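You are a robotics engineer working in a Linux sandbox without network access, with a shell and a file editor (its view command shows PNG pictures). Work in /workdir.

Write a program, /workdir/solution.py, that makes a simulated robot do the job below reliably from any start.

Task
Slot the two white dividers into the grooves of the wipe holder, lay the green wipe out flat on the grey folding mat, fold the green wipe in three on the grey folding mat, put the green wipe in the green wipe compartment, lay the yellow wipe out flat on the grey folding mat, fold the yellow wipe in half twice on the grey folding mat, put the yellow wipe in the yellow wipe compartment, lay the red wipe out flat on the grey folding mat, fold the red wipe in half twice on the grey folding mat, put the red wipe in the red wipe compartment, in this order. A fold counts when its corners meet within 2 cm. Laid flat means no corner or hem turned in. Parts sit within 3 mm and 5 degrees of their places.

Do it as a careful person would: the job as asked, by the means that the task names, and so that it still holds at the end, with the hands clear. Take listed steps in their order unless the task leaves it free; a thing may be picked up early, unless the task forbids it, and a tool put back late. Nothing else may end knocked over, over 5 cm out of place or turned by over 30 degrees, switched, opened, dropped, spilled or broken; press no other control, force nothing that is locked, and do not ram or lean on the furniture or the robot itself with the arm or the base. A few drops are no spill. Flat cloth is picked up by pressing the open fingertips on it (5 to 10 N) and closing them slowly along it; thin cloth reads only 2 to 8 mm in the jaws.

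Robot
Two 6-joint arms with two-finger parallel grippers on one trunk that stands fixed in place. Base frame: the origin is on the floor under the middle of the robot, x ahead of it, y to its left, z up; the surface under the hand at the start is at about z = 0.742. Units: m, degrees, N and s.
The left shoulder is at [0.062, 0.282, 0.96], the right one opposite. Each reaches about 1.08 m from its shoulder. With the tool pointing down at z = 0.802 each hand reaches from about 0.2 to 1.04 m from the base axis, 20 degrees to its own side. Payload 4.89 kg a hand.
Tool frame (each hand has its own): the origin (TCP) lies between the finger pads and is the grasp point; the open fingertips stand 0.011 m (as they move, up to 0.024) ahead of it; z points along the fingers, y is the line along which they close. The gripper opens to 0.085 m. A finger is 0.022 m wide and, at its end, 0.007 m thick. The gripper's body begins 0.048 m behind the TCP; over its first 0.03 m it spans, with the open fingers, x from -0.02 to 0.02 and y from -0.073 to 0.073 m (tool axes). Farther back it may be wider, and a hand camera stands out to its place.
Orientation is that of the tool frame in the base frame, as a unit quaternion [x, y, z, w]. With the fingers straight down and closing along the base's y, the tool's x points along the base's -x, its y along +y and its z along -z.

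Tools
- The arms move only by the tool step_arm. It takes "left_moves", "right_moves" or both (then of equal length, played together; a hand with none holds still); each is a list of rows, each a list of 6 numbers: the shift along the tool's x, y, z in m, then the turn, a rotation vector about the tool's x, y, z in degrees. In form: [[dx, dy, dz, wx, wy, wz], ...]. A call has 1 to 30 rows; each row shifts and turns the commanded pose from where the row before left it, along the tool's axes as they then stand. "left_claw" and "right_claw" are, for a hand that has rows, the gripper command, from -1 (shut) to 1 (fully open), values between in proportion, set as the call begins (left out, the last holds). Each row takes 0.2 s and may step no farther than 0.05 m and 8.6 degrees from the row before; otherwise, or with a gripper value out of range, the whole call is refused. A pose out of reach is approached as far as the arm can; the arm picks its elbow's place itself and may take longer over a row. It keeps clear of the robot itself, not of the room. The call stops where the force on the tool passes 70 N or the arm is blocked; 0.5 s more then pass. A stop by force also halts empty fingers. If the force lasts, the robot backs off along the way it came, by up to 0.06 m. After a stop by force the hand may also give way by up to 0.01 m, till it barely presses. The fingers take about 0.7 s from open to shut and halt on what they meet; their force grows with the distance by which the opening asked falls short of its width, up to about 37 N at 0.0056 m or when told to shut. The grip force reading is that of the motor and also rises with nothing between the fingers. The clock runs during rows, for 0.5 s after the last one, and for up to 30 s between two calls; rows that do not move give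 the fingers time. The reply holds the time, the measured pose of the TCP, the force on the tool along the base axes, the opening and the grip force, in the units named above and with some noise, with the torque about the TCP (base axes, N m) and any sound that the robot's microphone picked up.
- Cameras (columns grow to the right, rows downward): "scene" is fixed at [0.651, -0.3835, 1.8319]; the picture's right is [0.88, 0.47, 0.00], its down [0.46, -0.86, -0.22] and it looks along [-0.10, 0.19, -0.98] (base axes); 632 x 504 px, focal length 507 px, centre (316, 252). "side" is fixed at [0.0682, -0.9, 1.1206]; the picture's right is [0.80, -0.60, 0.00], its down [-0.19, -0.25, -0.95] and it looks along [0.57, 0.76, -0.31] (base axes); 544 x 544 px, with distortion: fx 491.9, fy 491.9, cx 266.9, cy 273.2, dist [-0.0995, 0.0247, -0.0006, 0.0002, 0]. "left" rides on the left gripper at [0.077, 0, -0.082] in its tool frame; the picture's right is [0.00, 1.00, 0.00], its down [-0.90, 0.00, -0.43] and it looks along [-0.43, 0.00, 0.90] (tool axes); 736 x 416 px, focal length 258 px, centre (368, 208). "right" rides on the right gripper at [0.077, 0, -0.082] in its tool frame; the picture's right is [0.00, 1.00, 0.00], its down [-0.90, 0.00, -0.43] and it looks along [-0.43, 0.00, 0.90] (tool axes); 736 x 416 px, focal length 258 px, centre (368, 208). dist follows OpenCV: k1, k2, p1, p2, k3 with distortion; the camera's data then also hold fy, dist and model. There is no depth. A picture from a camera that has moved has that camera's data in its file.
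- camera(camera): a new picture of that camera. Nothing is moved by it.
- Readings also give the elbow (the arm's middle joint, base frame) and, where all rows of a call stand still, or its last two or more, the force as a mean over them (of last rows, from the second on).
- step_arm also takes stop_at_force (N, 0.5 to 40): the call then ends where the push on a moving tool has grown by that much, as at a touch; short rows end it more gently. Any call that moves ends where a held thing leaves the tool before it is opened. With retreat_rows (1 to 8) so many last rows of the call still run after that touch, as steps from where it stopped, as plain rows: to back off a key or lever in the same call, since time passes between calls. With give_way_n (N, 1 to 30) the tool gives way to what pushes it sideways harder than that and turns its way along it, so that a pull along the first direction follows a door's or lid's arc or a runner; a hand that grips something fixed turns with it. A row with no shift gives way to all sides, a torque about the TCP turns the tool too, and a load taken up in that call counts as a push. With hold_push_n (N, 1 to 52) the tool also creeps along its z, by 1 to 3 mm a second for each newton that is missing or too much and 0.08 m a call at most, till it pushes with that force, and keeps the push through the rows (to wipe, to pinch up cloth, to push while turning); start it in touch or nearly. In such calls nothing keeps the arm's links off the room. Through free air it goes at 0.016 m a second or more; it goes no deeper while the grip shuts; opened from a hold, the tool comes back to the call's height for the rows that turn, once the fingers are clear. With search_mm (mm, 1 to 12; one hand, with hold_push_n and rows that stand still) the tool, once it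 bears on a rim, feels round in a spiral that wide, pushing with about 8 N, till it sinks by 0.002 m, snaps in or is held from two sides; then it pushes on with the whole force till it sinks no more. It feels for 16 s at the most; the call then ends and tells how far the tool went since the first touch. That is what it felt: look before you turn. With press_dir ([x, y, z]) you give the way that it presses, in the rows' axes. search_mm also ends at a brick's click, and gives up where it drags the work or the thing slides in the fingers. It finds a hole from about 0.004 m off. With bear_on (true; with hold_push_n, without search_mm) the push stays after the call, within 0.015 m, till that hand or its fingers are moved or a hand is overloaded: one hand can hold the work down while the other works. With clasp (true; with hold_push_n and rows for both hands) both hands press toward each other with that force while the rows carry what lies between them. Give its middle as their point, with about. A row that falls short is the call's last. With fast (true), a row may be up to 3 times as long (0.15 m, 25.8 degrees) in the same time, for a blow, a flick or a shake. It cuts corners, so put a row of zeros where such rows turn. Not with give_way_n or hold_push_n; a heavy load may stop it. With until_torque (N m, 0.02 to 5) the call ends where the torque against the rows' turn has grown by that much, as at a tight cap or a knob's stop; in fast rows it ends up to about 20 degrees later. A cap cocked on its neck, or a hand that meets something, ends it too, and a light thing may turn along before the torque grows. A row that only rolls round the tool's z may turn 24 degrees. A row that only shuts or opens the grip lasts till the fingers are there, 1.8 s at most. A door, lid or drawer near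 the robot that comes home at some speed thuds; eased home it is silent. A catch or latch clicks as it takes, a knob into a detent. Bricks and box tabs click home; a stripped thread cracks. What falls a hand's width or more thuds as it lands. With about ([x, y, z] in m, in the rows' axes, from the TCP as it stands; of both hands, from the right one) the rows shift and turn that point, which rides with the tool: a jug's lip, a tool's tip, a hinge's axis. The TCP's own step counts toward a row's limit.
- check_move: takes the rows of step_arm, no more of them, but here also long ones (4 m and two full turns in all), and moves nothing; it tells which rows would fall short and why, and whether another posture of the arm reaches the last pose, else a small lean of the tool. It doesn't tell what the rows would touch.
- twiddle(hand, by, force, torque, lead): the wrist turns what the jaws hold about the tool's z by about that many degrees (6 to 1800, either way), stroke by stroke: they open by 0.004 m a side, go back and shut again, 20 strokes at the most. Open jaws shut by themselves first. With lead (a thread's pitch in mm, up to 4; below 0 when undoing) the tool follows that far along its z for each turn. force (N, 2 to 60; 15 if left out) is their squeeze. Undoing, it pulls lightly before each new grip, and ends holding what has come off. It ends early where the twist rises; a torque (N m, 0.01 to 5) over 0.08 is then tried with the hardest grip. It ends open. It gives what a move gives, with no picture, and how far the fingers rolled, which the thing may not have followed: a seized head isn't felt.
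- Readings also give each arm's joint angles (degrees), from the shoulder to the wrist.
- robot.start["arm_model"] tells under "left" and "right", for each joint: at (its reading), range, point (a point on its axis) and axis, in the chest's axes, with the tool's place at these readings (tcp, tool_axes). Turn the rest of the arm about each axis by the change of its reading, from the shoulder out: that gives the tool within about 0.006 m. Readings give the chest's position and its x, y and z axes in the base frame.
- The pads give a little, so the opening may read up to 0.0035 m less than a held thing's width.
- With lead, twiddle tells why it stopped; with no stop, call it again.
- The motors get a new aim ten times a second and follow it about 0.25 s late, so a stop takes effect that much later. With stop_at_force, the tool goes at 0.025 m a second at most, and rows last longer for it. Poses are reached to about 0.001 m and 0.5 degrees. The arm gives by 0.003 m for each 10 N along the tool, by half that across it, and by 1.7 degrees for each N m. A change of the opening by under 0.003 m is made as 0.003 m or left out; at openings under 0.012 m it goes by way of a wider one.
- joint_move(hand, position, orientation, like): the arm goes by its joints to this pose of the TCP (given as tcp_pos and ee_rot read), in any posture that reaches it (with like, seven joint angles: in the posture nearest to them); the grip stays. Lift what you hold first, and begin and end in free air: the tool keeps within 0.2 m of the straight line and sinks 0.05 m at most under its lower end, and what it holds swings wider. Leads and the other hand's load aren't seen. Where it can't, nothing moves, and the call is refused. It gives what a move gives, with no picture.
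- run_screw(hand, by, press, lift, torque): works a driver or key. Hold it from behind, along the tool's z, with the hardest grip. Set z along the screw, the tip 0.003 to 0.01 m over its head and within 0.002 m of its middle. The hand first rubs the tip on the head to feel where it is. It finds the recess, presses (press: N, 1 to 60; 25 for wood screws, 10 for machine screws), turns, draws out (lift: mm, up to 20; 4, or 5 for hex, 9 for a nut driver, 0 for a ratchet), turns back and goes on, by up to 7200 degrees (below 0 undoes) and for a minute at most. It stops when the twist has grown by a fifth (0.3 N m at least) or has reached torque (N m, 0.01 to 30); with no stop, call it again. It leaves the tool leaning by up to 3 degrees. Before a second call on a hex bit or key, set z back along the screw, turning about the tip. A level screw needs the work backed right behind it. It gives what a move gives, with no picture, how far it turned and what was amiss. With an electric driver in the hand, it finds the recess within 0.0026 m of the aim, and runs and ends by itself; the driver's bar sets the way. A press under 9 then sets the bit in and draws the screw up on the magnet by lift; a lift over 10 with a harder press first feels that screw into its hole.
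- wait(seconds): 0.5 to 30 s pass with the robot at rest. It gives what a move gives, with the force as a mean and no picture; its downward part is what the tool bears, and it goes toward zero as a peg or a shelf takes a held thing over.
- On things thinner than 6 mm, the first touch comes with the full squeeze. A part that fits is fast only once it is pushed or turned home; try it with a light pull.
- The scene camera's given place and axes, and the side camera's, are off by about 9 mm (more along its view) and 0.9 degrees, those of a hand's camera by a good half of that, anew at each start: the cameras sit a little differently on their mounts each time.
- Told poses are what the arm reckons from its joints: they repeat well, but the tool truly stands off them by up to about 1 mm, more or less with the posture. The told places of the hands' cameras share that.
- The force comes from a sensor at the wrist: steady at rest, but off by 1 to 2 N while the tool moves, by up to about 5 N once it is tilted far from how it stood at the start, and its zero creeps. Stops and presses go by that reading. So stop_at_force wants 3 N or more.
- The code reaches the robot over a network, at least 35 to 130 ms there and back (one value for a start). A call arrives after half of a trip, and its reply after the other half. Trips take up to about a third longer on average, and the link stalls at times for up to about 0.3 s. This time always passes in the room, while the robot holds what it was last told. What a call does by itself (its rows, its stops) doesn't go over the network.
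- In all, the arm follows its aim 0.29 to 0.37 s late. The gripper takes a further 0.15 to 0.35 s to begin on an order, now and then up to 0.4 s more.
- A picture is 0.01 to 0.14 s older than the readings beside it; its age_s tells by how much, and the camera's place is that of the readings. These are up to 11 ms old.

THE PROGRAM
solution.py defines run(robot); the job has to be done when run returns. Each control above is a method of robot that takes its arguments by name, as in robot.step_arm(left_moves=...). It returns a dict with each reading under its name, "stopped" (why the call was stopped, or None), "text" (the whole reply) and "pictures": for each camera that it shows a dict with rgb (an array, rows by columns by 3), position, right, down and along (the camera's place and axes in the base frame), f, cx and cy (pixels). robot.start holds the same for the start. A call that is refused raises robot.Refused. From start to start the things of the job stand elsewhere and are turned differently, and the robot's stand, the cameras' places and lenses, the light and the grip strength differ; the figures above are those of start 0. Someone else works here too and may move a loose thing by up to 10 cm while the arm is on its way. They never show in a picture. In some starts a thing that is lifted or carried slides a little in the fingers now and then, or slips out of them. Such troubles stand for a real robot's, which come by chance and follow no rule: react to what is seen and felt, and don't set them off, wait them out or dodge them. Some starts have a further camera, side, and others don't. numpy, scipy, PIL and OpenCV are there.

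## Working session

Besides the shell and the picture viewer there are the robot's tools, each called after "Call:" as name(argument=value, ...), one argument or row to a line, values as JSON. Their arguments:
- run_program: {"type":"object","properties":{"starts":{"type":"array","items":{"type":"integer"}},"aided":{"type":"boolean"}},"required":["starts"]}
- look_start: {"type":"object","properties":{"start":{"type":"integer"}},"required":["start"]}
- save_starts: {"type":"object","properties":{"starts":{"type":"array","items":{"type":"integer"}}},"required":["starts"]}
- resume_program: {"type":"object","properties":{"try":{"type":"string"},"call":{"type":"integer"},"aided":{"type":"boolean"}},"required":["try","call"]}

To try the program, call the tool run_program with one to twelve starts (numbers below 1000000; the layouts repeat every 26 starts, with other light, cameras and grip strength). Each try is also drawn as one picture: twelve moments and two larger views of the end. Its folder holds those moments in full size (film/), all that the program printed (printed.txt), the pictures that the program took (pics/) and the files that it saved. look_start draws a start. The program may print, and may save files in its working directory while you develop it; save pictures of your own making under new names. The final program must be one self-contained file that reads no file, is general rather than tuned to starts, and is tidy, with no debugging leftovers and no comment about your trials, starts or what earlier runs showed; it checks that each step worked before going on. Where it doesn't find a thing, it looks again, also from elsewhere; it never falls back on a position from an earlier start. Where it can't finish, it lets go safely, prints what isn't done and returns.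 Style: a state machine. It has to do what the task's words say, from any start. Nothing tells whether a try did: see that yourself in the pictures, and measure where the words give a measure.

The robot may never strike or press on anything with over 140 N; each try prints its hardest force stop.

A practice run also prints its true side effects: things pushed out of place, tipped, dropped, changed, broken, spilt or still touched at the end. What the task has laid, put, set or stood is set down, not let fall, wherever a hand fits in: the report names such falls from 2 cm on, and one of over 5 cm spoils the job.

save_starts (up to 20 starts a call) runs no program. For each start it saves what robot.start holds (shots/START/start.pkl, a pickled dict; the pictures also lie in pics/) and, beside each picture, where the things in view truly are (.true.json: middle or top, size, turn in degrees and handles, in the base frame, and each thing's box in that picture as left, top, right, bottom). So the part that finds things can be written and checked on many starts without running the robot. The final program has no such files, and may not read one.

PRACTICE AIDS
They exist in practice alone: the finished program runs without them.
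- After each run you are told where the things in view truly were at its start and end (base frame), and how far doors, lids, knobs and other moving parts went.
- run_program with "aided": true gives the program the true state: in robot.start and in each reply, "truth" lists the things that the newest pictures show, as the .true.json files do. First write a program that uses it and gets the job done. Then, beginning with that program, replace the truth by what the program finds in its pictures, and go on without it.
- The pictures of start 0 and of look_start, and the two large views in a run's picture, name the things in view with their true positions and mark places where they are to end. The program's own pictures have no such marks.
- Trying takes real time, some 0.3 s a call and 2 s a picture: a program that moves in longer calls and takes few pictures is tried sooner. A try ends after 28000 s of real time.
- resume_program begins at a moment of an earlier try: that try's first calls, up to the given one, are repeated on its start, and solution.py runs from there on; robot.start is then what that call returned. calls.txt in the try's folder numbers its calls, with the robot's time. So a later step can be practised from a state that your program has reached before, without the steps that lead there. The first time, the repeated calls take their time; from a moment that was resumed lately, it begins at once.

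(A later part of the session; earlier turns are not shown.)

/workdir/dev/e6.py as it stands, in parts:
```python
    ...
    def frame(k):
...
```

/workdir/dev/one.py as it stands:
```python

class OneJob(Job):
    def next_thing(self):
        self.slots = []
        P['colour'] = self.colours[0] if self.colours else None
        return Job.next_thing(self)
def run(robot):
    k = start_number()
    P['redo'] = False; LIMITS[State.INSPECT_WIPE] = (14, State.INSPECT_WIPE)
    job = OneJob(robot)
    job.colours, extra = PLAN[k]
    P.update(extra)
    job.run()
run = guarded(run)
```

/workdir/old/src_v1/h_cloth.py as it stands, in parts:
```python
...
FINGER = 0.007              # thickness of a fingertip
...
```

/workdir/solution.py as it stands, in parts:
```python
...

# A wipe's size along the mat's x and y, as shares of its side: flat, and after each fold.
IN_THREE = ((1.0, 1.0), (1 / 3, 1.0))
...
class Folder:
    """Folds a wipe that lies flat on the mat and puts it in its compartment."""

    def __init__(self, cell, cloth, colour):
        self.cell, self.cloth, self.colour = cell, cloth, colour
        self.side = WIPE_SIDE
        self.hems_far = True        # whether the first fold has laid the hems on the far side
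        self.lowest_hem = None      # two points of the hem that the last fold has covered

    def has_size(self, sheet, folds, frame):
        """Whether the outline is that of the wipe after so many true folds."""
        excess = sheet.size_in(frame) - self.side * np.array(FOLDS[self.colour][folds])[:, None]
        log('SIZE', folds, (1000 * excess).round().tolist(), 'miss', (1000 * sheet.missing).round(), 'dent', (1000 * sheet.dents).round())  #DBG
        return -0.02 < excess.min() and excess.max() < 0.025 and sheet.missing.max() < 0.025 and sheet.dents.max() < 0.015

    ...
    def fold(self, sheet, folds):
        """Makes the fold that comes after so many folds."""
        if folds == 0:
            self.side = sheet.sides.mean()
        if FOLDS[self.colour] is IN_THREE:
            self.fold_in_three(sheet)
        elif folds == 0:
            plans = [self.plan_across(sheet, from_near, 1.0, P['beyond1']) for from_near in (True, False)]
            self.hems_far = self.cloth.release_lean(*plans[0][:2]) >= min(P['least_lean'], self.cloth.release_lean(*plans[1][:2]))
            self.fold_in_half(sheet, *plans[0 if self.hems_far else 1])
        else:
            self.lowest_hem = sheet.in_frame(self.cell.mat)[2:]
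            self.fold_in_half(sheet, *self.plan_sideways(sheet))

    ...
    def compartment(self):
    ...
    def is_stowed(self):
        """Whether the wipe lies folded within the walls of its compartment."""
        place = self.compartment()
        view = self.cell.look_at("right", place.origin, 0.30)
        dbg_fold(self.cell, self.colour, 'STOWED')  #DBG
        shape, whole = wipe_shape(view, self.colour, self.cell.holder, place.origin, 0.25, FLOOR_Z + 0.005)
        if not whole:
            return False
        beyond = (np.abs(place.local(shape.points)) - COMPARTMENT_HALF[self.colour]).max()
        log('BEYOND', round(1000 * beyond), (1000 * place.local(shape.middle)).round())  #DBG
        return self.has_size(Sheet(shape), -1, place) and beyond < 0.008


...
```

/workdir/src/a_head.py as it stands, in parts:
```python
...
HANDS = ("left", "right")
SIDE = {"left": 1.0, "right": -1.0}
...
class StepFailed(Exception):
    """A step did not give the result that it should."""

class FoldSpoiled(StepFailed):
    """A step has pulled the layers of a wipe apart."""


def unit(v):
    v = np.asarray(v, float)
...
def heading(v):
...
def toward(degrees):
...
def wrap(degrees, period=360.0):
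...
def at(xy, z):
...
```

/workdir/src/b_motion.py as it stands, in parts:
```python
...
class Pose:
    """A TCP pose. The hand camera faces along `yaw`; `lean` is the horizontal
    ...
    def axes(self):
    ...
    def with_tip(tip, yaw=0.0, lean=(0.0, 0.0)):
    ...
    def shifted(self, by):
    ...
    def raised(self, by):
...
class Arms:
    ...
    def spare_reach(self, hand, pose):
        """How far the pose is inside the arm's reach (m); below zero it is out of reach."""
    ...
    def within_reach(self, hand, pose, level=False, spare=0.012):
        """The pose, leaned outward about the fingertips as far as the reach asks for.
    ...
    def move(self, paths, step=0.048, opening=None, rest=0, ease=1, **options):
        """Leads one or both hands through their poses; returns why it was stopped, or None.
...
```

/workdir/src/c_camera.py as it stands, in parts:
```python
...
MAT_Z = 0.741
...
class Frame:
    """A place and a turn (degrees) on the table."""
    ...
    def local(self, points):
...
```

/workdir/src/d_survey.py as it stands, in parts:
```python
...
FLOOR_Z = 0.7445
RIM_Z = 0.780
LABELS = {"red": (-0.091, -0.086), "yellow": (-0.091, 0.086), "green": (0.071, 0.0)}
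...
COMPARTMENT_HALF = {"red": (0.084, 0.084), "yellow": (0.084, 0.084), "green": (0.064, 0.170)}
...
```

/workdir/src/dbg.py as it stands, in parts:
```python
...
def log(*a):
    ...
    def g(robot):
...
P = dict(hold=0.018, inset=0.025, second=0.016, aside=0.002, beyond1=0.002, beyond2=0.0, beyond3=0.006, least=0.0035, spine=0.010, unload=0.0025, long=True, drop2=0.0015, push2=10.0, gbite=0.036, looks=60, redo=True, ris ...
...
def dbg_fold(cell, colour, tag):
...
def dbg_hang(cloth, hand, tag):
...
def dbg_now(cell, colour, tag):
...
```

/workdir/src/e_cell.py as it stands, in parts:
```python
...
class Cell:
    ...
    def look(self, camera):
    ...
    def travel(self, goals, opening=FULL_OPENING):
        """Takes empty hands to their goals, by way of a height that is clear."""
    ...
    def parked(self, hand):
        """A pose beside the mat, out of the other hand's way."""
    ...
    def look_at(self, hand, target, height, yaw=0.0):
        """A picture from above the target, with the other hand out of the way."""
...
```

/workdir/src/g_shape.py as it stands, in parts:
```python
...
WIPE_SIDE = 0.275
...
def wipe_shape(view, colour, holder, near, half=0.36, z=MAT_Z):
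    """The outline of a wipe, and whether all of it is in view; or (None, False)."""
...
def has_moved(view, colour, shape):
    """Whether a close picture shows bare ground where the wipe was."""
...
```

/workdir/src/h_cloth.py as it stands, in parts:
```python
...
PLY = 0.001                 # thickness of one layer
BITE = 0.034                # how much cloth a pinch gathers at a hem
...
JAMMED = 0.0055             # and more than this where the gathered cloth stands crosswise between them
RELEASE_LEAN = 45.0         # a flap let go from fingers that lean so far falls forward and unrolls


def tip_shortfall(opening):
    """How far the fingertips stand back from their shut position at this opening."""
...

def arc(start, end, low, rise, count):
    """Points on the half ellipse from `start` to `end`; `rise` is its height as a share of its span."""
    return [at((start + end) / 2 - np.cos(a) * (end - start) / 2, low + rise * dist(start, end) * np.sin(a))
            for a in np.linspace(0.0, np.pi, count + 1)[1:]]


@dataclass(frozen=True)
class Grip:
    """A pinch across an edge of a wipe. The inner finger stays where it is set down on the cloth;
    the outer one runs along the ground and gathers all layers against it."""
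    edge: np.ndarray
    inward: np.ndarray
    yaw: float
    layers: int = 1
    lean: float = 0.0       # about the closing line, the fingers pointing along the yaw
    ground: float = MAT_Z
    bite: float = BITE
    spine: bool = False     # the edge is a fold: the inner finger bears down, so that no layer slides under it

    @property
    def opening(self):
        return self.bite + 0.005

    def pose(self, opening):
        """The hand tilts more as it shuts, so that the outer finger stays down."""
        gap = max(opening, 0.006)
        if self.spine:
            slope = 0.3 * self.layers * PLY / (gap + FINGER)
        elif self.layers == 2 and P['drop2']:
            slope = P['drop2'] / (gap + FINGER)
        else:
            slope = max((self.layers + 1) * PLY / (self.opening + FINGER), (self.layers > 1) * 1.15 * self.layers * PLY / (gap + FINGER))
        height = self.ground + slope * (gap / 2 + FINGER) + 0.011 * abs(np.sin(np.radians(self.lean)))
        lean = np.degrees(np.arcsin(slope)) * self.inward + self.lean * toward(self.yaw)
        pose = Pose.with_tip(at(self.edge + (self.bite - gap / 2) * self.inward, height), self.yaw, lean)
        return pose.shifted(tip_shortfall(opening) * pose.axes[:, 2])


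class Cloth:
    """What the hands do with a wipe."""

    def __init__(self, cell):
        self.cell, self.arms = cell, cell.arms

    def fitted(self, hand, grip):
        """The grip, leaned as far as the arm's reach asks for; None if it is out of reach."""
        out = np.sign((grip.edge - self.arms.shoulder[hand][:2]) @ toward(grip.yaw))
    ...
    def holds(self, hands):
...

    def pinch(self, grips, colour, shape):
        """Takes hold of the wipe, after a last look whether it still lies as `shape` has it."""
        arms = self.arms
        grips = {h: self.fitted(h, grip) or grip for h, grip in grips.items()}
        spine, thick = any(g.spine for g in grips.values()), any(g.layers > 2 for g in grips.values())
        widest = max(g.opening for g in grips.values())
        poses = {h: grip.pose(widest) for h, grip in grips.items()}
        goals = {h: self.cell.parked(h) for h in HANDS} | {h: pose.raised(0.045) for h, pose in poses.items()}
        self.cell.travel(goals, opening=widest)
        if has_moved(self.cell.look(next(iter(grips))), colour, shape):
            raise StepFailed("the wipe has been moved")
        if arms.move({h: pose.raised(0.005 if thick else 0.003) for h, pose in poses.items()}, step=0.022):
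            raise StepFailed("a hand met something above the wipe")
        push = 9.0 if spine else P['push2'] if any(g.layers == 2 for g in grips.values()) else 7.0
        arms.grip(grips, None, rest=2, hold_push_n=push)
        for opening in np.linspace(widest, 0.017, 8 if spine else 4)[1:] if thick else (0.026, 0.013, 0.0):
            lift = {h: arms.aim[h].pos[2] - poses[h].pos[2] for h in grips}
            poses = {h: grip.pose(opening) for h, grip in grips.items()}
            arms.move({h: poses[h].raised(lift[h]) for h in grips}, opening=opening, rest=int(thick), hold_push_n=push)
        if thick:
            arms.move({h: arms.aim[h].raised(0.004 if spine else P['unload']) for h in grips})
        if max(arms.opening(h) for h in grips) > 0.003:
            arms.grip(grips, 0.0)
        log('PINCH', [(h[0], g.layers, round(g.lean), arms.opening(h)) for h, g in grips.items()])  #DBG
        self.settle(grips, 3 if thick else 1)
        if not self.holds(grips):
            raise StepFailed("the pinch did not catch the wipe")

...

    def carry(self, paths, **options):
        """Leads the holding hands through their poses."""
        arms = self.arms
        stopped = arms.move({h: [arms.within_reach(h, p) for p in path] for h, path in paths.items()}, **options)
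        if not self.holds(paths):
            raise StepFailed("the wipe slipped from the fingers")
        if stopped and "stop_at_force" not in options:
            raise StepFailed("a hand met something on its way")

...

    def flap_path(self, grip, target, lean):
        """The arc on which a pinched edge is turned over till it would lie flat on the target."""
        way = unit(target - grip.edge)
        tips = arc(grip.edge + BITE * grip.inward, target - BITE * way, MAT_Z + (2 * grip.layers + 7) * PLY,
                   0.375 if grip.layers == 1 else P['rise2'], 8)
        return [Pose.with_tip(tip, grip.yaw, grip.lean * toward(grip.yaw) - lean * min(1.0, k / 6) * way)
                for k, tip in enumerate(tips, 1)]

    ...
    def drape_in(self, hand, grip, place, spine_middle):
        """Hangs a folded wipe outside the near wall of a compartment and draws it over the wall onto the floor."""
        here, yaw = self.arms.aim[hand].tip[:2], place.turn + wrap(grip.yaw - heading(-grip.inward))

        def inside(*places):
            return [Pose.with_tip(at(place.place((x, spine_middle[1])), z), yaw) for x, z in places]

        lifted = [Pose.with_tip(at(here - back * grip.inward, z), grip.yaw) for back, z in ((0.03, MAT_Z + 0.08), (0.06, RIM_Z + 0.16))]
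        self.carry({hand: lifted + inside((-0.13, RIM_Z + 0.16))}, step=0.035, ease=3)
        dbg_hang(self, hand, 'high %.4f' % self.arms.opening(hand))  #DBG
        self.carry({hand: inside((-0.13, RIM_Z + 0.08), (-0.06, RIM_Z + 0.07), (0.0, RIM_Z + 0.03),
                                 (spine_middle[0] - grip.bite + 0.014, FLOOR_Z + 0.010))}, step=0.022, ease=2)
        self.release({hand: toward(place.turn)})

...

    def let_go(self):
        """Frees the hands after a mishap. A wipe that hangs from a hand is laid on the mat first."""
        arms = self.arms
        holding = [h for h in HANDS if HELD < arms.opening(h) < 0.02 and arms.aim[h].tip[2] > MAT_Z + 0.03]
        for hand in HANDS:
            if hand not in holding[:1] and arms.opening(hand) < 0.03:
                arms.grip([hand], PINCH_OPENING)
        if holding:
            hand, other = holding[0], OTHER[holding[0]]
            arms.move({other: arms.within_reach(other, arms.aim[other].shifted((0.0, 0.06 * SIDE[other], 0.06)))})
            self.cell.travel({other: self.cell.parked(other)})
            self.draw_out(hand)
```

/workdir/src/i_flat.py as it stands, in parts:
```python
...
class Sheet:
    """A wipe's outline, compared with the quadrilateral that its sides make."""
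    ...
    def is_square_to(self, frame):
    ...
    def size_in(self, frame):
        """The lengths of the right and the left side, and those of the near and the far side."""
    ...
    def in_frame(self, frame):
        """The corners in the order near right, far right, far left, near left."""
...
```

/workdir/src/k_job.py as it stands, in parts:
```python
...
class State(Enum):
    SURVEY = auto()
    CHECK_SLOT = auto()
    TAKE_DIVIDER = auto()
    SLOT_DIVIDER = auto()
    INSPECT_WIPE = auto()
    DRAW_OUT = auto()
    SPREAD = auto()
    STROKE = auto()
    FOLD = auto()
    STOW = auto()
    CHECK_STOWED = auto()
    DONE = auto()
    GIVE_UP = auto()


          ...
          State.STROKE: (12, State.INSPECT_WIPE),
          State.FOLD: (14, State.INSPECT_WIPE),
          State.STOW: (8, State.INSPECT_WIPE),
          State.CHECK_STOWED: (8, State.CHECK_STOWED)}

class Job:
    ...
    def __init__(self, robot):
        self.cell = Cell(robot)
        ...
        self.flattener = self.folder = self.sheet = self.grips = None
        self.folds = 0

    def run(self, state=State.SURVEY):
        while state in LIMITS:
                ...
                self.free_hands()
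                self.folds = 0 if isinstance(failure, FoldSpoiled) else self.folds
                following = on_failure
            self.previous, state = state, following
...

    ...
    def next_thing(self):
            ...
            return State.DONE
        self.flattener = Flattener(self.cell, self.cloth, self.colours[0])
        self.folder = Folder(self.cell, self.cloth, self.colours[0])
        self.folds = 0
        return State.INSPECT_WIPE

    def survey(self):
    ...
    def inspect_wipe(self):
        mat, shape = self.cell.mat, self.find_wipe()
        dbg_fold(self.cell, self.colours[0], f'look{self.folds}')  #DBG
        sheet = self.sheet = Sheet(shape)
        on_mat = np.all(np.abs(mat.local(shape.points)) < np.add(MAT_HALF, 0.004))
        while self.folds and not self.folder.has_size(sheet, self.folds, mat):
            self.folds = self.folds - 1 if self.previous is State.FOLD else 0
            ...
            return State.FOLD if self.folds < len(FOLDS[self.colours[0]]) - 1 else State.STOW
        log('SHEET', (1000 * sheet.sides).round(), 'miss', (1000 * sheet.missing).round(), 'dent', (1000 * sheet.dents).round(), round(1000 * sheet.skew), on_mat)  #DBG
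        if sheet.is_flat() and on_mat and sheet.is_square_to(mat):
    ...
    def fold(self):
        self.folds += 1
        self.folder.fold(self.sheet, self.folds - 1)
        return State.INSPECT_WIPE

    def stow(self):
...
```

```bash
cd /workdir; cp -r src old/src_v7; python3 - <<'E'
import re
s=open('src/h_cloth.py').read()
head=s[:s.index('def arc(start')]
head=head.replace('''RELEASE_LEAN = 45.0         # a flap let go from fingers that lean so far falls forward and unrolls
''','')
grips='''@dataclass(frozen=True)
class Grip:
    """A pinch across an edge of a wipe. The inner finger stays where it is set down on the cloth;
    the outer one runs along the ground and gathers all layers against it."""
    edge: np.ndarray
    inward: np.ndarray
    yaw: float
    layers: int = 1
    lean: float = 0.0       # about the closing line, the fingers pointing along the yaw
    ground: float = MAT_Z
    bite: float = BITE

    @property
    def opening(self):
        return self.bite + 0.005

    @property
    def push(self):
        return (7.0, 7.0, 10.0, P['push3'])[self.layers]

    @property
    def stages(self):
        return (0.026, 0.013, 0.0) if self.layers < 3 else (0.033, 0.022, 0.014)

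    def pose(self, opening):
        """The hand tilts as it shuts, so that the outer finger stays down."""
        gap = max(opening, 0.006)
        if self.layers < 2:
            slope = (self.layers + 1) * PLY / (self.opening + FINGER)
        else:
            slope = (self.layers + 1) / 2 * PLY / (gap + FINGER)
        height = self.ground + slope * (gap / 2 + FINGER) + 0.011 * abs(np.sin(np.radians(self.lean)))
        lean = np.degrees(np.arcsin(slope)) * self.inward + self.lean * toward(self.yaw)
        pose = Pose.with_tip(at(self.edge + (self.bite - gap / 2) * self.inward, height), self.yaw, lean)
        return pose.shifted(tip_shortfall(opening) * pose.axes[:, 2])


@dataclass(frozen=True)
class Ridge:
    """A pinch on the line of a fold, which runs along the yaw. Both fingers draw the cloth in and raise it."""
    middle: np.ndarray
    yaw: float
    lean: float = 0.0       # as for a Grip
    opening, push, stages = 0.046, 7.0, (0.035, 0.024, 0.013)

    def pose(self, opening):
        height = MAT_Z + 0.011 * abs(np.sin(np.radians(self.lean)))
        pose = Pose.with_tip(at(self.middle, height), self.yaw, self.lean * toward(self.yaw))
        return pose.shifted(tip_shortfall(opening) * pose.axes[:, 2])


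'''
cloth=s[s.index('class Cloth:'):s.index('    def pinch(')]
pinch='''    def approach(self, poses, opening, colour, shape):
        """Brings the hands down to their poses, after a last look whether the wipe still lies as `shape` has it."""
        goals = {h: self.cell.parked(h) for h in HANDS} | {h: pose.raised(0.042) for h, pose in poses.items()}
        self.cell.travel(goals, opening=opening)
        if has_moved(self.cell.look(next(iter(poses))), colour, shape):
            raise StepFailed("the wipe has been moved")
        if self.arms.move(poses, step=0.022):
            raise StepFailed("a hand met something above the wipe")

    def pinch(self, grips, colour, shape):
        """Presses the open fingertips on the cloth and closes them slowly along it."""
        arms, kind = self.arms, max(grips.values(), key=lambda grip: grip.push)
        poses = {h: grip.pose(kind.opening) for h, grip in grips.items()}
        self.approach({h: pose.raised(0.004 if kind.stages[-1] else 0.003) for h, pose in poses.items()}, kind.opening, colour, shape)
        arms.grip(grips, None, rest=2, hold_push_n=kind.push)
        for opening in kind.stages:
            lift = {h: arms.aim[h].pos[2] - poses[h].pos[2] for h in grips}
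            poses = {h: grip.pose(opening) for h, grip in grips.items()}
            arms.move({h: poses[h].raised(lift[h]) for h in grips}, opening=opening, hold_push_n=kind.push)
        if kind.stages[-1]:
            arms.move({h: arms.aim[h].raised(0.0003 * kind.push) for h in grips})
            arms.grip(grips, 0.0)
        else:
            self.settle(grips)
        log('PINCH', [(h[0], getattr(g, 'layers', 'R'), round(g.lean), arms.opening(h)) for h, g in grips.items()])  #DBG
        if not self.holds(grips):
            raise StepFailed("the pinch did not catch the wipe")

    def settle(self, hands):
        """Shuts the jaws firmly; where the gathered cloth jams them, they ease and shut again."""
        arms = self.arms
        if max(arms.opening(h) for h in hands) > 0.003:
            arms.grip(hands, 0.0)
        jammed = [h for h in hands if arms.opening(h) > JAMMED]
        if jammed:
            arms.grip(jammed, max(arms.opening(h) for h in jammed) + 0.006)
            arms.grip(jammed, 0.0)

'''
mid=s[s.index('    def carry('):s.index('    def flap_path(')]
end=s[s.index('    def let_go('):]
open('src/h_cloth.py','w').write(head+grips+cloth+pinch+mid+end)
E
cat > src/j_fold.py <<'E'

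# ---------------------------------------------------------------- folding and putting away

# A wipe's size along the mat's x and y, as shares of its side: flat, and after each fold.
IN_THREE = ((1.0, 1.0), (1 / 3, 1.0))
IN_HALF_TWICE = ((1.0, 1.0), (1.0, 1 / 2), (1 / 2, 1 / 2))
FOLDS = {"green": IN_THREE, "yellow": IN_HALF_TWICE, "red": IN_HALF_TWICE}
EASY_REACH = (0.66, 0.03)   # both arms have reach to spare here
BOTH_LAYERS = 0.0034        # the jaws read more than this on a ridge of two layers


def scoop_pose(nose, inward, depth, opening, lean=35.0):
    """Slanted jaws around a fold that stands up; the lower finger skims the mat, `depth` inside the fold's nose."""
    angle = np.radians(lean)
    tip = at(nose + depth * inward, MAT_Z + 0.0005 + FINGER * np.sin(angle))
    tip += max(opening, 0.004) / 2 * at(np.cos(angle) * inward, np.sin(angle))
    pose = Pose.with_tip(tip, wrap(heading(inward) - 90), lean * inward)
    return pose.shifted(tip_shortfall(opening) * pose.axes[:, 2])


class Folder:
    """Folds a wipe that lies flat on the mat and puts it in its compartment.
    A fold is made by pinching up its line with both hands and laying it down to one side."""

    def __init__(self, cell, cloth, colour):
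        self.cell, self.arms, self.cloth, self.colour = cell, cell.arms, cloth, colour
        self.compartment = Frame(cell.holder.place(LABELS[colour]), cell.holder.turn)
        self.side = WIPE_SIDE
        # Where the fingertips set down the two folds of a square: x for the second, y for the first.
        self.landing = np.clip(cell.mat.local(np.array(EASY_REACH)), (0.0, 0.03), (0.05, 0.12))

    def has_size(self, sheet, folds, frame):
        """Whether the outline is that of the wipe after so many true folds."""
        excess = sheet.size_in(frame) - self.side * np.array(FOLDS[self.colour][folds])[:, None]
        log('SIZE', folds, (1000 * excess).round().tolist(), 'miss', (1000 * sheet.missing).round(), 'dent', (1000 * sheet.dents).round())  #DBG
        return -0.03 < excess.min() and excess.max() < 0.025 and sheet.missing.max() < 0.025 and sheet.dents.max() < 0.015

    def measure(self, folds):
        """The folded wipe's outline, seen from straight above the last fold, which stands up; None if it is amiss."""
        x, y = self.landing
        if FOLDS[self.colour] is IN_THREE:
            hand, target, height, yaw = "right", (0.10, 0.0), 0.36, 0.0
        elif folds == 1:
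            hand, target, height, yaw = "left", (0.0, y - 0.055), 0.33, -90.0
        else:
            hand, target, height, yaw = "right", (x, y - 0.055), 0.33, 90.0
        mat = self.cell.mat
        view = self.cell.look_at(hand, mat.place(target), height, mat.turn + yaw)
        shape, whole = wipe_shape(view, self.colour, self.cell.holder, mat.origin, z=MAT_Z + 2 * folds * PLY)
        dbg_fold(self.cell, self.colour, f'look{folds}')  #DBG
        if not whole:
            return None
        sheet = Sheet(shape)
        log('OUT', (1000 * mat.local(sheet.in_frame(mat))).round().astype(int).tolist())  #DBG
        return sheet if self.has_size(sheet, folds, mat) and sheet.is_square_to(mat) else None

    def fold(self, sheet, folds):
        """Makes the fold that comes after so many folds."""
        if folds == 0:
            self.side = sheet.sides.mean()
        if FOLDS[self.colour] is IN_THREE:
            self.fold_in_three(sheet)
        elif folds == 0:
            self.fold_in_half(sheet)
        else:
            self.fold_in_half_again(sheet)

    def fold_in_three(self, sheet):
        """The line a third in from the near hem goes onto the far hem; the near third trails and lies on top."""
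        near_right, far_right, far_left, near_left = sheet.in_frame(self.cell.mat)
        way = unit(far_left + far_right - near_left - near_right)
        sides = {"left": (near_left, far_left), "right": (near_right, far_right)}
        grips = {h: Ridge(near + 0.3125 * (far - near) - SIDE[h] * 0.015 * perp(way), heading(way) - 90 * SIDE[h])
                 for h, (near, far) in sides.items()}
        self.cloth.pinch(grips, self.colour, sheet.shape)

        def path(lean):
            return self.swing(way, (0.03, 0.045, 0.0), (0.075, 0.088, 0.0), (0.10, 0.086, 0.2 * lean),
                              (0.135, 0.045, 0.67 * lean), (0.5625 * self.side + P['gfar'], 0.009, lean))

        lean = next((lean for lean in range(P['glean'], 0, -5)
                     if all(self.arms.spare_reach(h, poses[-1]) > 0.04 for h, poses in path(lean).items())), 0)
        log('lean', lean)  #DBG
        self.cloth.carry(path(lean), step=0.018, ease=2)
        self.slip_off(way)
        dbg_now(self.cell, self.colour, 'turned')  #DBG
        if lean < P['iron_below']:
            self.pat_down({h: far - SIDE[h] * 0.015 * perp(way) for h, (_, far) in sides.items()}, way)

    def fold_in_half(self, sheet):
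        """The fold comes to lie on the left and the two hems on the right."""
        near_right, far_right, far_left, near_left = sheet.in_frame(self.cell.mat)
        near, far = (near_right + near_left) / 2, (far_right + far_left) / 2
        ahead = unit(far - near)
        grips = {"left": Ridge(far - 0.015 * ahead, heading(ahead)), "right": Ridge(near + 0.015 * ahead, heading(ahead))}
        self.cloth.pinch(grips, self.colour, sheet.shape)
        self.drape(perp(ahead), self.cell.mat.place((0.0, self.landing[1])), 45.0, 0.008)
        self.slip_off(perp(ahead))

    def fold_in_half_again(self, sheet):
        """The fold is left standing at the far side, where a hand can get around it."""
        near_right, far_right, far_left, near_left = sheet.in_frame(self.cell.mat)
        right, left = (near_right + far_right) / 2, (near_left + far_left) / 2
        leftward = -perp(unit(near_right + near_left - far_right - far_left))
        grips = {"right": Ridge(right + P['in_right'] * leftward, heading(leftward), 25.0),
                 "left": Ridge(left - P['in_left'] * leftward, heading(-leftward), 25.0)}
        self.stagger(replace(grips["right"], middle=right + 0.018 * leftward), sheet.shape)
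        dbg_now(self.cell, self.colour, 'dragged')  #DBG
        self.cloth.pinch(grips, self.colour, sheet.shape)
        if self.arms.opening("right") < P['least']:
            raise StepFailed("the pinch did not catch both hems")
        place = self.cell.mat.place((self.landing[0], self.cell.mat.local(sheet.middle)[1]))
        self.drape(-perp(leftward), place, 0.0, 0.004)
        self.arms.grip(HANDS, 0.018, rest=1)
        self.arms.move({h: self.arms.aim[h].shifted(-0.06 * self.arms.aim[h].axes[:, 2]) for h in HANDS}, step=0.015)

    def stagger(self, ridge, shape):
        """Pushes the upper hem back a little, so that the fingers will bear on the lower one too."""
        arms = self.arms
        self.cloth.approach({"right": ridge.pose(ridge.opening).raised(0.004)}, ridge.opening, self.colour, shape)
        arms.grip(["right"], None, rest=3, hold_push_n=3)
        arms.move({"right": arms.aim["right"].shifted(at(P['drag'] * toward(ridge.yaw), 0.0))}, step=0.005, hold_push_n=3)
        arms.move({"right": arms.aim["right"].raised(0.03)}, step=0.02)

    def swing(self, way, *places, shift=0.0):
        """Paths for both hands; a place is a distance along `way`, a height and a lean backward."""
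        return {h: [Pose.with_tip(at(here.tip[:2] + shift + along * way, MAT_Z + z), here.yaw, np.asarray(here.lean) - lean * way)
                    for along, z, lean in places] for h, here in self.arms.aim.items()}

    def drape(self, way, place, lean, low):
        """Lifts the pinched line till both halves hang from it, and lays them down along `way`, with the hands at `place`."""
        shift = place - sum(self.arms.aim[h].tip[:2] for h in HANDS) / 2
        rise = 0.011 * np.sin(np.radians(np.linalg.norm(self.arms.aim["right"].lean)))
        up = self.swing(way, (0.0, rise + 0.146, 0.0))
        down = self.swing(way, (-0.171, rise + 0.146, lean / 3), (-0.161, rise + 0.124, lean / 3), (-0.121, rise + 0.103, lean / 3),
                          (-0.045, rise + 0.03, 0.6 * lean), (0.0, rise + low, lean), shift=shift)
        self.cloth.carry({h: up[h] + down[h][:1] for h in HANDS}, step=0.03, ease=3)
        dbg_hang(self.cloth, 'right', 'high')  #DBG
        self.cloth.carry({h: down[h][1:] for h in HANDS}, step=0.018, ease=2)

    def slip_off(self, way):
        """Opens the leaning jaws and draws them off over the fold."""
        arms = self.arms
        arms.move({h: arms.aim[h].raised(0.005) for h in HANDS}, opening=0.016, rest=1)
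        arms.move({h: [arms.within_reach(h, arms.aim[h].shifted(at(ahead * way, up))) for ahead, up in ((0.025, 0.012), (0.035, 0.06))]
                   for h in HANDS}, step=0.015)

    def pat_down(self, ends, way):
        """The shut fingers come from behind, tip over the ends of a fold that stands up and press them."""
        arms = self.arms

        def poses(*places):
            return {h: [arms.within_reach(h, Pose.with_tip(at(end - back * way, MAT_Z + 3 * PLY + up), arms.aim[h].yaw))
                        for back, up in places] for h, end in ends.items()}

        arms.move(poses((0.040, 0.05), (0.036, 0.020)), opening=0.0, step=0.025)
        arms.move(poses((0.022, 0.014), (0.014, 0.008), (0.009, 0.002)), step=0.009, rest=1)
        arms.move(poses((0.009, 0.05)), step=0.025)

    def stow(self, sheet):
        if FOLDS[self.colour] is IN_THREE:
            self.stow_strip(sheet)
        else:
            self.stow_square(sheet)

    def inside(self, yaw, *places):
        """Poses with the fingertips at places in the compartment's frame."""
        return [Pose.with_tip(at(self.compartment.place((x, y)), z), self.compartment.turn + yaw) for x, y, z in places]

    def stow_strip(self, sheet):
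        """The right hand takes the strip by its right end and tows it over the wall into its compartment."""
        arms, opening = self.arms, 0.04
        near_right, far_right, far_left, near_left = sheet.in_frame(self.cell.mat)
        right, left = (near_right + far_right) / 2, (near_left + far_left) / 2
        grip = Grip(right, unit(left - right), heading(left - right) - 90, 3, bite=0.037)
        self.cloth.pinch({"right": self.cloth.fitted("right", grip) or grip}, self.colour, sheet.shape)
        dbg_now(self.cell, self.colour, 'pinched')  #DBG
        aside = -np.clip(self.compartment.local(left)[0], -0.04, 0.04)      # steering wide brings the tail into line
        path = self.inside(0.0, (0.8 * aside, 0.19, RIM_Z + 0.055), (0.5 * aside, 0.0, RIM_Z + 0.05),
                           (0.0, -0.06, RIM_Z + 0.01), (0.0, -0.105, FLOOR_Z + 0.008))
        self.cloth.carry({"right": [arms.aim["right"].raised(0.04)] + path}, step=0.025, ease=2)
        arms.grip(["right"], opening)
        low = FLOOR_Z + 0.0065 - tip_shortfall(opening)
        arms.move({"right": self.inside(0.0, (0.0, -0.105, low), (0.0, -0.133, low), (0.0, -0.133, low + 0.07))}, step=0.014)

    def stow_square(self, sheet):
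        """The right hand takes the square by its last fold, hangs it outside the compartment and draws it in over the wall."""
        arms, opening = self.arms, 0.028
        _, far_right, far_left, _ = sheet.in_frame(self.cell.mat)
        nose, inward = (far_right + far_left) / 2, perp(unit(far_left - far_right))
        self.cloth.approach({"right": scoop_pose(nose, inward, -0.008, opening)}, opening, self.colour, sheet.shape)
        arms.move({"right": scoop_pose(nose, inward, P['scoop'], opening)}, step=0.006)
        for opening in (0.018, 0.0):
            arms.move({"right": scoop_pose(nose, inward, P['scoop'], opening)}, opening=opening, rest=2)
        log('PINCH', arms.opening('right'))  #DBG
        dbg_now(self.cell, self.colour, 'pinched')  #DBG
        if arms.opening("right") < P['least4']:
            raise StepFailed("the fingers did not get around the fold")
        here = arms.aim["right"]
        lifted = [Pose.with_tip(at(here.tip[:2] + 0.02 * inward, MAT_Z + 0.06), here.yaw, 15 * inward),
                  Pose.with_tip(at(here.tip[:2] + 0.07 * inward, RIM_Z + 0.16), here.yaw)]
        self.cloth.carry({"right": lifted + self.inside(90.0, (-0.13, 0.0, RIM_Z + 0.16))}, step=0.035, ease=3)
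        dbg_hang(self.cloth, 'right', 'high %.4f' % self.arms.opening('right'))  #DBG
        self.cloth.carry({"right": self.inside(90.0, (-0.13, 0.0, RIM_Z + 0.09), (-0.06, 0.0, RIM_Z + 0.08),
                                               (0.01, 0.0, RIM_Z + 0.035), (0.056, 0.0, FLOOR_Z + 0.008))}, step=0.022, ease=2)
        arms.grip(["right"], 0.02, rest=1)
        arms.move({"right": arms.aim["right"].raised(0.08)}, step=0.02)

    def is_stowed(self):
        """Whether the wipe lies folded within the walls of its compartment."""
        place = self.compartment
        view = self.cell.look_at("right", place.origin, 0.33)
        dbg_fold(self.cell, self.colour, 'STOWED')  #DBG
        shape, whole = wipe_shape(view, self.colour, self.cell.holder, place.origin, 0.25, FLOOR_Z + 0.005)
        if not whole:
            return False
        beyond = (np.abs(place.local(shape.points)) - COMPARTMENT_HALF[self.colour]).max()
        log('BEYOND', round(1000 * beyond), (1000 * place.local(shape.middle)).round())  #DBG
        return self.has_size(Sheet(shape), -1, place) and beyond < 0.008
E
python3 - <<'E'
s=open('/workdir/src/k_job.py').read()
s=s.replace('''    FOLD = auto()
''','''    FOLD = auto()
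    CHECK_FOLD = auto()
''')
s=s.replace('''          State.FOLD: (14, State.INSPECT_WIPE),
          State.STOW: (8, State.INSPECT_WIPE),
''','''          State.FOLD: (14, State.CHECK_FOLD),
          State.CHECK_FOLD: (24, State.INSPECT_WIPE),
          State.STOW: (8, State.CHECK_FOLD),
''')
s=s.replace('''                self.folds = 0 if isinstance(failure, FoldSpoiled) else self.folds
''','')
s=s.replace('''        dbg_fold(self.cell, self.colours[0], f'look{self.folds}')  #DBG
        sheet = self.sheet = Sheet(shape)
''','''        dbg_fold(self.cell, self.colours[0], 'look0')  #DBG
        sheet = self.sheet = Sheet(shape)
        self.folds = 0
''')
a=s.index('        while self.folds and not'); b=s.index("        log('SHEET'")
s=s[:a]+s[b:]
s=s.replace('''        self.folds += 1
        self.folder.fold(self.sheet, self.folds - 1)
        return State.INSPECT_WIPE
''','''        self.folder.fold(self.sheet, self.folds)
        self.folds += 1
        return State.CHECK_FOLD

    def check_fold(self):
        self.sheet = self.folder.measure(self.folds) if self.folds else None
        if self.sheet is None:
            return State.INSPECT_WIPE
        return State.FOLD if self.folds < len(FOLDS[self.colours[0]]) - 1 else State.STOW
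''')
s=s.replace('''            self.folds = 0
            return State.INSPECT_WIPE
        self.colours.pop(0)''','''            return State.INSPECT_WIPE
        self.colours.pop(0)''')
s=s.replace('''self.colours[0])
        self.folds = 0
        return State.INSPECT_WIPE''','''self.colours[0])
        return State.INSPECT_WIPE''')
open('/workdir/src/k_job.py','w').write(s)
s=open('/workdir/src/a_head.py').read()
s=s.replace('''class FoldSpoiled(StepFailed):
    """A step has pulled the layers of a wipe apart."""


''','')
open('/workdir/src/a_head.py','w').write(s)
s=open('/workdir/src/dbg.py').read()
import re
s=re.sub(r'\nP = dict\(.*\)\n',"\nP = dict(hold=0.018, looks=60, redo=True, push3=15.0, gfar=0.005, glean=45, iron_below=35, in_right=0.013, in_left=0.016, least=0.0034, drag=0.011, scoop=0.010, least4=0.003)\n",s)
open('/workdir/src/dbg.py','w').write(s)
s=open('/workdir/src/i_flat.py').read()
print('fitted' in s)
E
cat > dev/plan.py <<'E'
PLAN = {14: (['yellow'], {}), 9: (['red'], {}), 19: (['green'], {}), 10: (['green'], {}), 23: (['yellow'], {}), 8: (['red'], {})}
E
./build.sh src/[c-k]_*.py dev/plan.py dev/one.py; python3 -c "import solution"; python3 - <<'E'
import numpy as np
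def unit(v): v=np.asarray(v,float); return v/np.linalg.norm(v)
perp=lambda v:np.array([-v[1],v[0]])
nr,fr,fl,nl=np.array([(0,0),(2,0),(2,1),(0,1)],float)
l=-perp(unit(nr+nl-fr-fl)); print(l,-perp(l), perp(unit(fl-fr)))
E
```

```text
True
[0. 1.] [ 1. -0.] [-1.  0.]
```

Call:
run_program(
  starts=[14,9,19,10,23,8],
  aided=true,
)

```text
start 14: the program ran to its end; ended at 370 s after 211 calls; force stops 0; side effects: none; picture: runs/078_start14/film.png
truly, at the start (base frame, m): white divider middle [0.901, -0.465, 0.78], turned -90.0 degrees; white divider middle [0.945, -0.465, 0.78], turned -90.0 degrees; green wipe middle [0.985, -0.047, 0.755], its own corners [[1.002, -0.011, 0.741], [0.937, 0.05, 0.761], [0.932, -0.134, 0.741], [1.046, -0.155, 0.744]], 32% lying open; grey folding mat top [0.688, -0.105, 0.741], turned -90.0 degrees; green wipe compartment top [0.794, -0.473, 0.744], turned -90.0 degrees; yellow wipe middle [0.605, 0.198, 0.759], its own corners [[0.567, 0.158, 0.741], [0.629, 0.104, 0.762], [0.689, 0.259, 0.741], [0.578, 0.287, 0.743]], 27% lying open; yellow wipe compartment top [0.632, -0.387, 0.744], turned -90.0 degrees; red wipe middle [0.891, 0.246, 0.757], its own corners [[0.861, 0.263, 0.741], [0.792, 0.205, 0.75], [0.973, 0.23, 0.742], [0.987, 0.302, 0.741]], 34% lying open; red wipe compartment top [0.632, -0.559, 0.744], turned -90.0 degrees
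truly, at the end (base frame, m): white divider middle [0.901, -0.465, 0.78], turned -90.0 degrees; white divider middle [0.945, -0.465, 0.78], turned -90.0 degrees; green wipe middle [0.985, -0.047, 0.755], its own corners [[1.002, -0.011, 0.741], [0.937, 0.05, 0.761], [0.932, -0.134, 0.741], [1.046, -0.155, 0.744]], 32% lying open; grey folding mat top [0.688, -0.105, 0.741], turned -90.0 degrees; green wipe compartment top [0.794, -0.473, 0.744], turned -90.0 degrees; yellow wipe middle [0.638, -0.385, 0.75], its own corners [[0.572, -0.459, 0.747], [0.579, -0.436, 0.745], [0.573, -0.449, 0.76], [0.575, -0.446, 0.757]], 26% lying open; yellow wipe compartment top [0.632, -0.387, 0.744], turned -90.0 degrees; red wipe middle [0.891, 0.246, 0.757], its own corners [[0.861, 0.263, 0.741], [0.792, 0.205, 0.75], [0.973, 0.23, 0.742], [0.987, 0.302, 0.741]], 34% lying open; red wipe compartment top [0.632, -0.559, 0.744], turned -90.0 degrees
fold: the pinch did not catch both hems
stow: the fingers did not get around the fold
Done.

start 9: the program ran to its end; ended at 178 s after 97 calls; force stops 0; side effects: none; picture: runs/078_start9/film.png
truly, at the start (base frame, m): white divider middle [0.851, -0.315, 0.78], turned -90.0 degrees; white divider middle [0.895, -0.315, 0.78], turned -90.0 degrees; green wipe middle [0.945, 0.1, 0.756], its own corners [[0.969, 0.131, 0.741], [0.907, 0.194, 0.763], [0.848, 0.034, 0.741], [0.963, -0.002, 0.745]], 31% lying open; grey folding mat top [0.638, 0.045, 0.741], turned -90.0 degrees; green wipe compartment top [0.744, -0.323, 0.744], turned -90.0 degrees; yellow wipe middle [0.548, 0.394, 0.756], its own corners [[0.52, 0.358, 0.741], [0.583, 0.293, 0.75], [0.608, 0.481, 0.741], [0.471, 0.508, 0.744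]], 36% lying open; yellow wipe compartment top [0.582, -0.237, 0.744], turned -90.0 degrees; red wipe middle [0.806, 0.421, 0.756], its own corners [[0.778, 0.449, 0.741], [0.701, 0.412, 0.753], [0.884, 0.385, 0.742], [0.916, 0.487, 0.746]], 35% lying open; red wipe compartment top [0.582, -0.409, 0.744], turned -90.0 degrees
truly, at the end (base frame, m): white divider middle [0.851, -0.315, 0.78], turned -90.0 degrees; white divider middle [0.895, -0.315, 0.78], turned -90.0 degrees; green wipe middle [0.945, 0.1, 0.756], its own corners [[0.969, 0.131, 0.741], [0.907, 0.194, 0.763], [0.848, 0.034, 0.741], [0.963, -0.002, 0.745]], 31% lying open; grey folding mat top [0.638, 0.045, 0.741], turned -90.0 degrees; green wipe compartment top [0.744, -0.323, 0.744], turned -90.0 degrees; yellow wipe middle [0.548, 0.394, 0.756], its own corners [[0.52, 0.358, 0.741], [0.583, 0.293, 0.75], [0.608, 0.481, 0.741], [0.471, 0.508, 0.744]], 36% lying open; yellow wipe compartment top [0.582, -0.237, 0.744], turned -90.0 degrees; red wipe middle [0.585, -0.408, 0.749], its own corners [[0.512, -0.471, 0.75], [0.516, -0.47, 0.748], [0.53, -0.475, 0.745], [0.519, -0.466, 0.754]], 26% lying open; red wipe compartment top [0.582, -0.409, 0.744], turned -90.0 degrees
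Done.

start 19: the program ran to its end; ended at 319 s after 171 calls; force stops 0; side effects: none; picture: runs/078_start19/film.png
truly, at the start (base frame, m): white divider middle [0.851, -0.465, 0.78], turned -90.0 degrees; white divider middle [0.895, -0.465, 0.78], turned -90.0 degrees; green wipe middle [0.969, -0.031, 0.754], its own corners [[0.974, 0.008, 0.741], [0.905, 0.052, 0.756], [0.936, -0.126, 0.741], [1.061, -0.133, 0.742]], 34% lying open; grey folding mat top [0.638, -0.105, 0.741], turned -90.0 degrees; green wipe compartment top [0.744, -0.473, 0.744], turned -90.0 degrees; yellow wipe middle [0.587, 0.192, 0.756], its own corners [[0.573, 0.159, 0.741], [0.631, 0.101, 0.753], [0.638, 0.287, 0.741], [0.495, 0.291, 0.743]], 34% lying open; yellow wipe compartment top [0.582, -0.387, 0.744], turned -90.0 degrees; red wipe middle [0.883, 0.249, 0.755], its own corners [[0.842, 0.275, 0.741], [0.783, 0.221, 0.748], [0.967, 0.188, 0.741], [0.972, 0.299, 0.741]], 37% lying open; red wipe compartment top [0.582, -0.559, 0.744], turned -90.0 degrees
truly, at the end (base frame, m): white divider middle [0.851, -0.465, 0.78], turned -90.0 degrees; white divider middle [0.895, -0.465, 0.78], turned -90.0 degrees; green wipe middle [0.747, -0.449, 0.751], its own corners [[0.698, -0.336, 0.758], [0.719, -0.591, 0.745], [0.78, -0.511, 0.785], [0.718, -0.304, 0.777]], 39% lying open; grey folding mat top [0.638, -0.105, 0.741], turned -90.0 degrees; green wipe compartment top [0.744, -0.473, 0.744], turned -90.0 degrees; yellow wipe middle [0.587, 0.192, 0.756], its own corners [[0.573, 0.159, 0.741], [0.631, 0.101, 0.753], [0.638, 0.287, 0.741], [0.495, 0.291, 0.743]], 34% lying open; yellow wipe compartment top [0.582, -0.387, 0.744],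 turned -90.0 degrees; red wipe middle [0.883, 0.249, 0.755], its own corners [[0.842, 0.275, 0.741], [0.783, 0.221, 0.748], [0.967, 0.188, 0.741], [0.972, 0.299, 0.741]], 37% lying open; red wipe compartment top [0.582, -0.559, 0.744], turned -90.0 degrees
spread: a hand did not get to its place
Done.

start 10: the program ran to its end; ended at 158 s after 96 calls; force stops 0; side effects: none; picture: runs/078_start10/film.png
truly, at the start (base frame, m): white divider middle [0.701, -0.315, 0.78], turned -90.0 degrees; white divider middle [0.745, -0.315, 0.78], turned -90.0 degrees; green wipe middle [0.745, 0.155, 0.755], its own corners [[0.745, 0.205, 0.741], [0.684, 0.24, 0.758], [0.688, 0.06, 0.741], [0.82, 0.063, 0.743]], 31% lying open; grey folding mat top [0.488, 0.045, 0.741], turned -90.0 degrees; green wipe compartment top [0.594, -0.323, 0.744], turned -90.0 degrees; yellow wipe middle [0.446, 0.356, 0.756], its own corners [[0.436, 0.321, 0.741], [0.494, 0.266, 0.748], [0.474, 0.457, 0.741], [0.403, 0.438, 0.741]], 33% lying open; yellow wipe compartment top [0.432, -0.237, 0.744], turned -90.0 degrees; red wipe middle [0.67, 0.39, 0.755], its own corners [[0.632, 0.413, 0.741], [0.57, 0.343, 0.756], [0.76, 0.35, 0.741], [0.769, 0.466, 0.742]], 33% lying open; red wipe compartment top [0.432, -0.409, 0.744], turned -90.0 degrees
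truly, at the end (base frame, m): white divider middle [0.701, -0.315, 0.78], turned -90.0 degrees; white divider middle [0.745, -0.315, 0.78], turned -90.0 degrees; green wipe middle [0.593, -0.321, 0.748], its own corners [[0.634, -0.181, 0.747], [0.552, -0.191, 0.759], [0.563, -0.456, 0.766], [0.637, -0.458, 0.755]], 36% lying open; grey folding mat top [0.488, 0.045, 0.741], turned -90.0 degrees; green wipe compartment top [0.594, -0.323, 0.744], turned -90.0 degrees; yellow wipe middle [0.446, 0.356, 0.756], its own corners [[0.436, 0.321, 0.741], [0.494, 0.266, 0.748], [0.474, 0.457, 0.741], [0.403, 0.438, 0.741]], 33% lying open; yellow wipe compartment top [0.432, -0.237, 0.744], turned -90.0 degrees; red wipe middle [0.67, 0.39, 0.755], its own corners [[0.632, 0.413, 0.741], [0.57, 0.343, 0.756], [0.76, 0.35, 0.741], [0.769, 0.466, 0.742]], 33% lying open; red wipe compartment top [0.432, -0.409, 0.744], turned -90.0 degrees
Done.

start 23: the program ran to its end; ended at 509 s after 298 calls; force stops 0; side effects: none; picture: runs/078_start23/film.png
truly, at the start (base frame, m): white divider middle [0.751, -0.465, 0.78], turned -90.0 degrees; white divider middle [0.795, -0.465, 0.78], turned -90.0 degrees; green wipe middle [0.848, 0.019, 0.757], its own corners [[0.874, 0.054, 0.741], [0.816, 0.109, 0.757], [0.859, -0.016, 0.741], [0.899, -0.078, 0.743]], 25% lying open; grey folding mat top [0.538, -0.105, 0.741], turned -90.0 degrees; green wipe compartment top [0.644, -0.473, 0.744], turned -90.0 degrees; yellow wipe middle [0.479, 0.278, 0.757], its own corners [[0.471, 0.247, 0.741], [0.559, 0.216, 0.751], [0.514, 0.382, 0.741], [0.384, 0.355, 0.741]], 33% lying open; yellow wipe compartment top [0.482, -0.387, 0.744], turned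 -90.0 degrees; red wipe middle [0.72, 0.24, 0.755], its own corners [[0.682, 0.263, 0.741], [0.62, 0.193, 0.756], [0.81, 0.2, 0.741], [0.819, 0.316, 0.742]], 33% lying open; red wipe compartment top [0.482, -0.559, 0.744], turned -90.0 degrees
truly, at the end (base frame, m): white divider middle [0.751, -0.465, 0.78], turned -90.0 degrees; white divider middle [0.795, -0.465, 0.78], turned -90.0 degrees; green wipe middle [0.848, 0.019, 0.757], its own corners [[0.874, 0.054, 0.741], [0.816, 0.109, 0.757], [0.859, -0.016, 0.741], [0.899, -0.078, 0.743]], 25% lying open; grey folding mat top [0.538, -0.105, 0.741], turned -90.0 degrees; green wipe compartment top [0.644, -0.473, 0.744], turned -90.0 degrees; yellow wipe middle [0.616, -0.094, 0.745], its own corners [[0.538, 0.04, 0.743], [0.559, -0.229, 0.756], [0.558, -0.226, 0.756], [0.579, 0.048, 0.743]], 53% lying open; yellow wipe compartment top [0.482, -0.387, 0.744], turned -90.0 degrees; red wipe middle [0.72, 0.24, 0.755], its own corners [[0.682, 0.263, 0.741], [0.62, 0.193, 0.756], [0.81, 0.2, 0.741], [0.819, 0.316, 0.742]], 33% lying open; red wipe compartment top [0.482, -0.559, 0.744], turned -90.0 degrees
fold: the pinch did not catch both hems
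fold: the pinch did not catch both hems
fold: the pinch did not catch both hems
Not done: the yellow wipe

start 8: the program ran to its end; ended at 228 s after 131 calls; force stops 0; side effects: none; picture: runs/078_start8/film.png
truly, at the start (base frame, m): white divider middle [0.701, -0.315, 0.78], turned -90.0 degrees; white divider middle [0.745, -0.315, 0.78], turned -90.0 degrees; green wipe middle [0.755, 0.122, 0.756], its own corners [[0.782, 0.16, 0.741], [0.712, 0.221, 0.763], [0.699, 0.025, 0.741], [0.831, 0.019, 0.745]], 33% lying open; grey folding mat top [0.488, 0.045, 0.741], turned -90.0 degrees; green wipe compartment top [0.594, -0.323, 0.744], turned -90.0 degrees; yellow wipe middle [0.431, 0.362, 0.756], its own corners [[0.416, 0.325, 0.741], [0.477, 0.258, 0.759], [0.478, 0.458, 0.741], [0.368, 0.451, 0.741]], 34% lying open; yellow wipe compartment top [0.432, -0.237, 0.744], turned -90.0 degrees; red wipe middle [0.689, 0.459, 0.755], its own corners [[0.654, 0.463, 0.741], [0.623, 0.381, 0.756], [0.783, 0.444, 0.741], [0.747, 0.572, 0.742]], 36% lying open; red wipe compartment top [0.432, -0.409, 0.744], turned -90.0 degrees
truly, at the end (base frame, m): white divider middle [0.701, -0.315, 0.78], turned -90.0 degrees; white divider middle [0.745, -0.315, 0.78], turned -90.0 degrees; green wipe middle [0.755, 0.122, 0.756], its own corners [[0.782, 0.16, 0.741], [0.712, 0.221, 0.763], [0.699, 0.025, 0.741], [0.831, 0.019, 0.745]], 33% lying open; grey folding mat top [0.488, 0.045, 0.741], turned -90.0 degrees; green wipe compartment top [0.594, -0.323, 0.744], turned -90.0 degrees; yellow wipe middle [0.431, 0.362, 0.756], its own corners [[0.416, 0.325, 0.741], [0.477, 0.258, 0.759], [0.478, 0.458, 0.741], [0.368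, 0.451, 0.741]], 34% lying open; yellow wipe compartment top [0.432, -0.237, 0.744], turned -90.0 degrees; red wipe middle [0.44, -0.406, 0.749], its own corners [[0.361, -0.455, 0.755], [0.384, -0.46, 0.755], [0.381, -0.475, 0.748], [0.393, -0.47, 0.757]], 27% lying open; red wipe compartment top [0.432, -0.409, 0.744], turned -90.0 degrees
Done.
```

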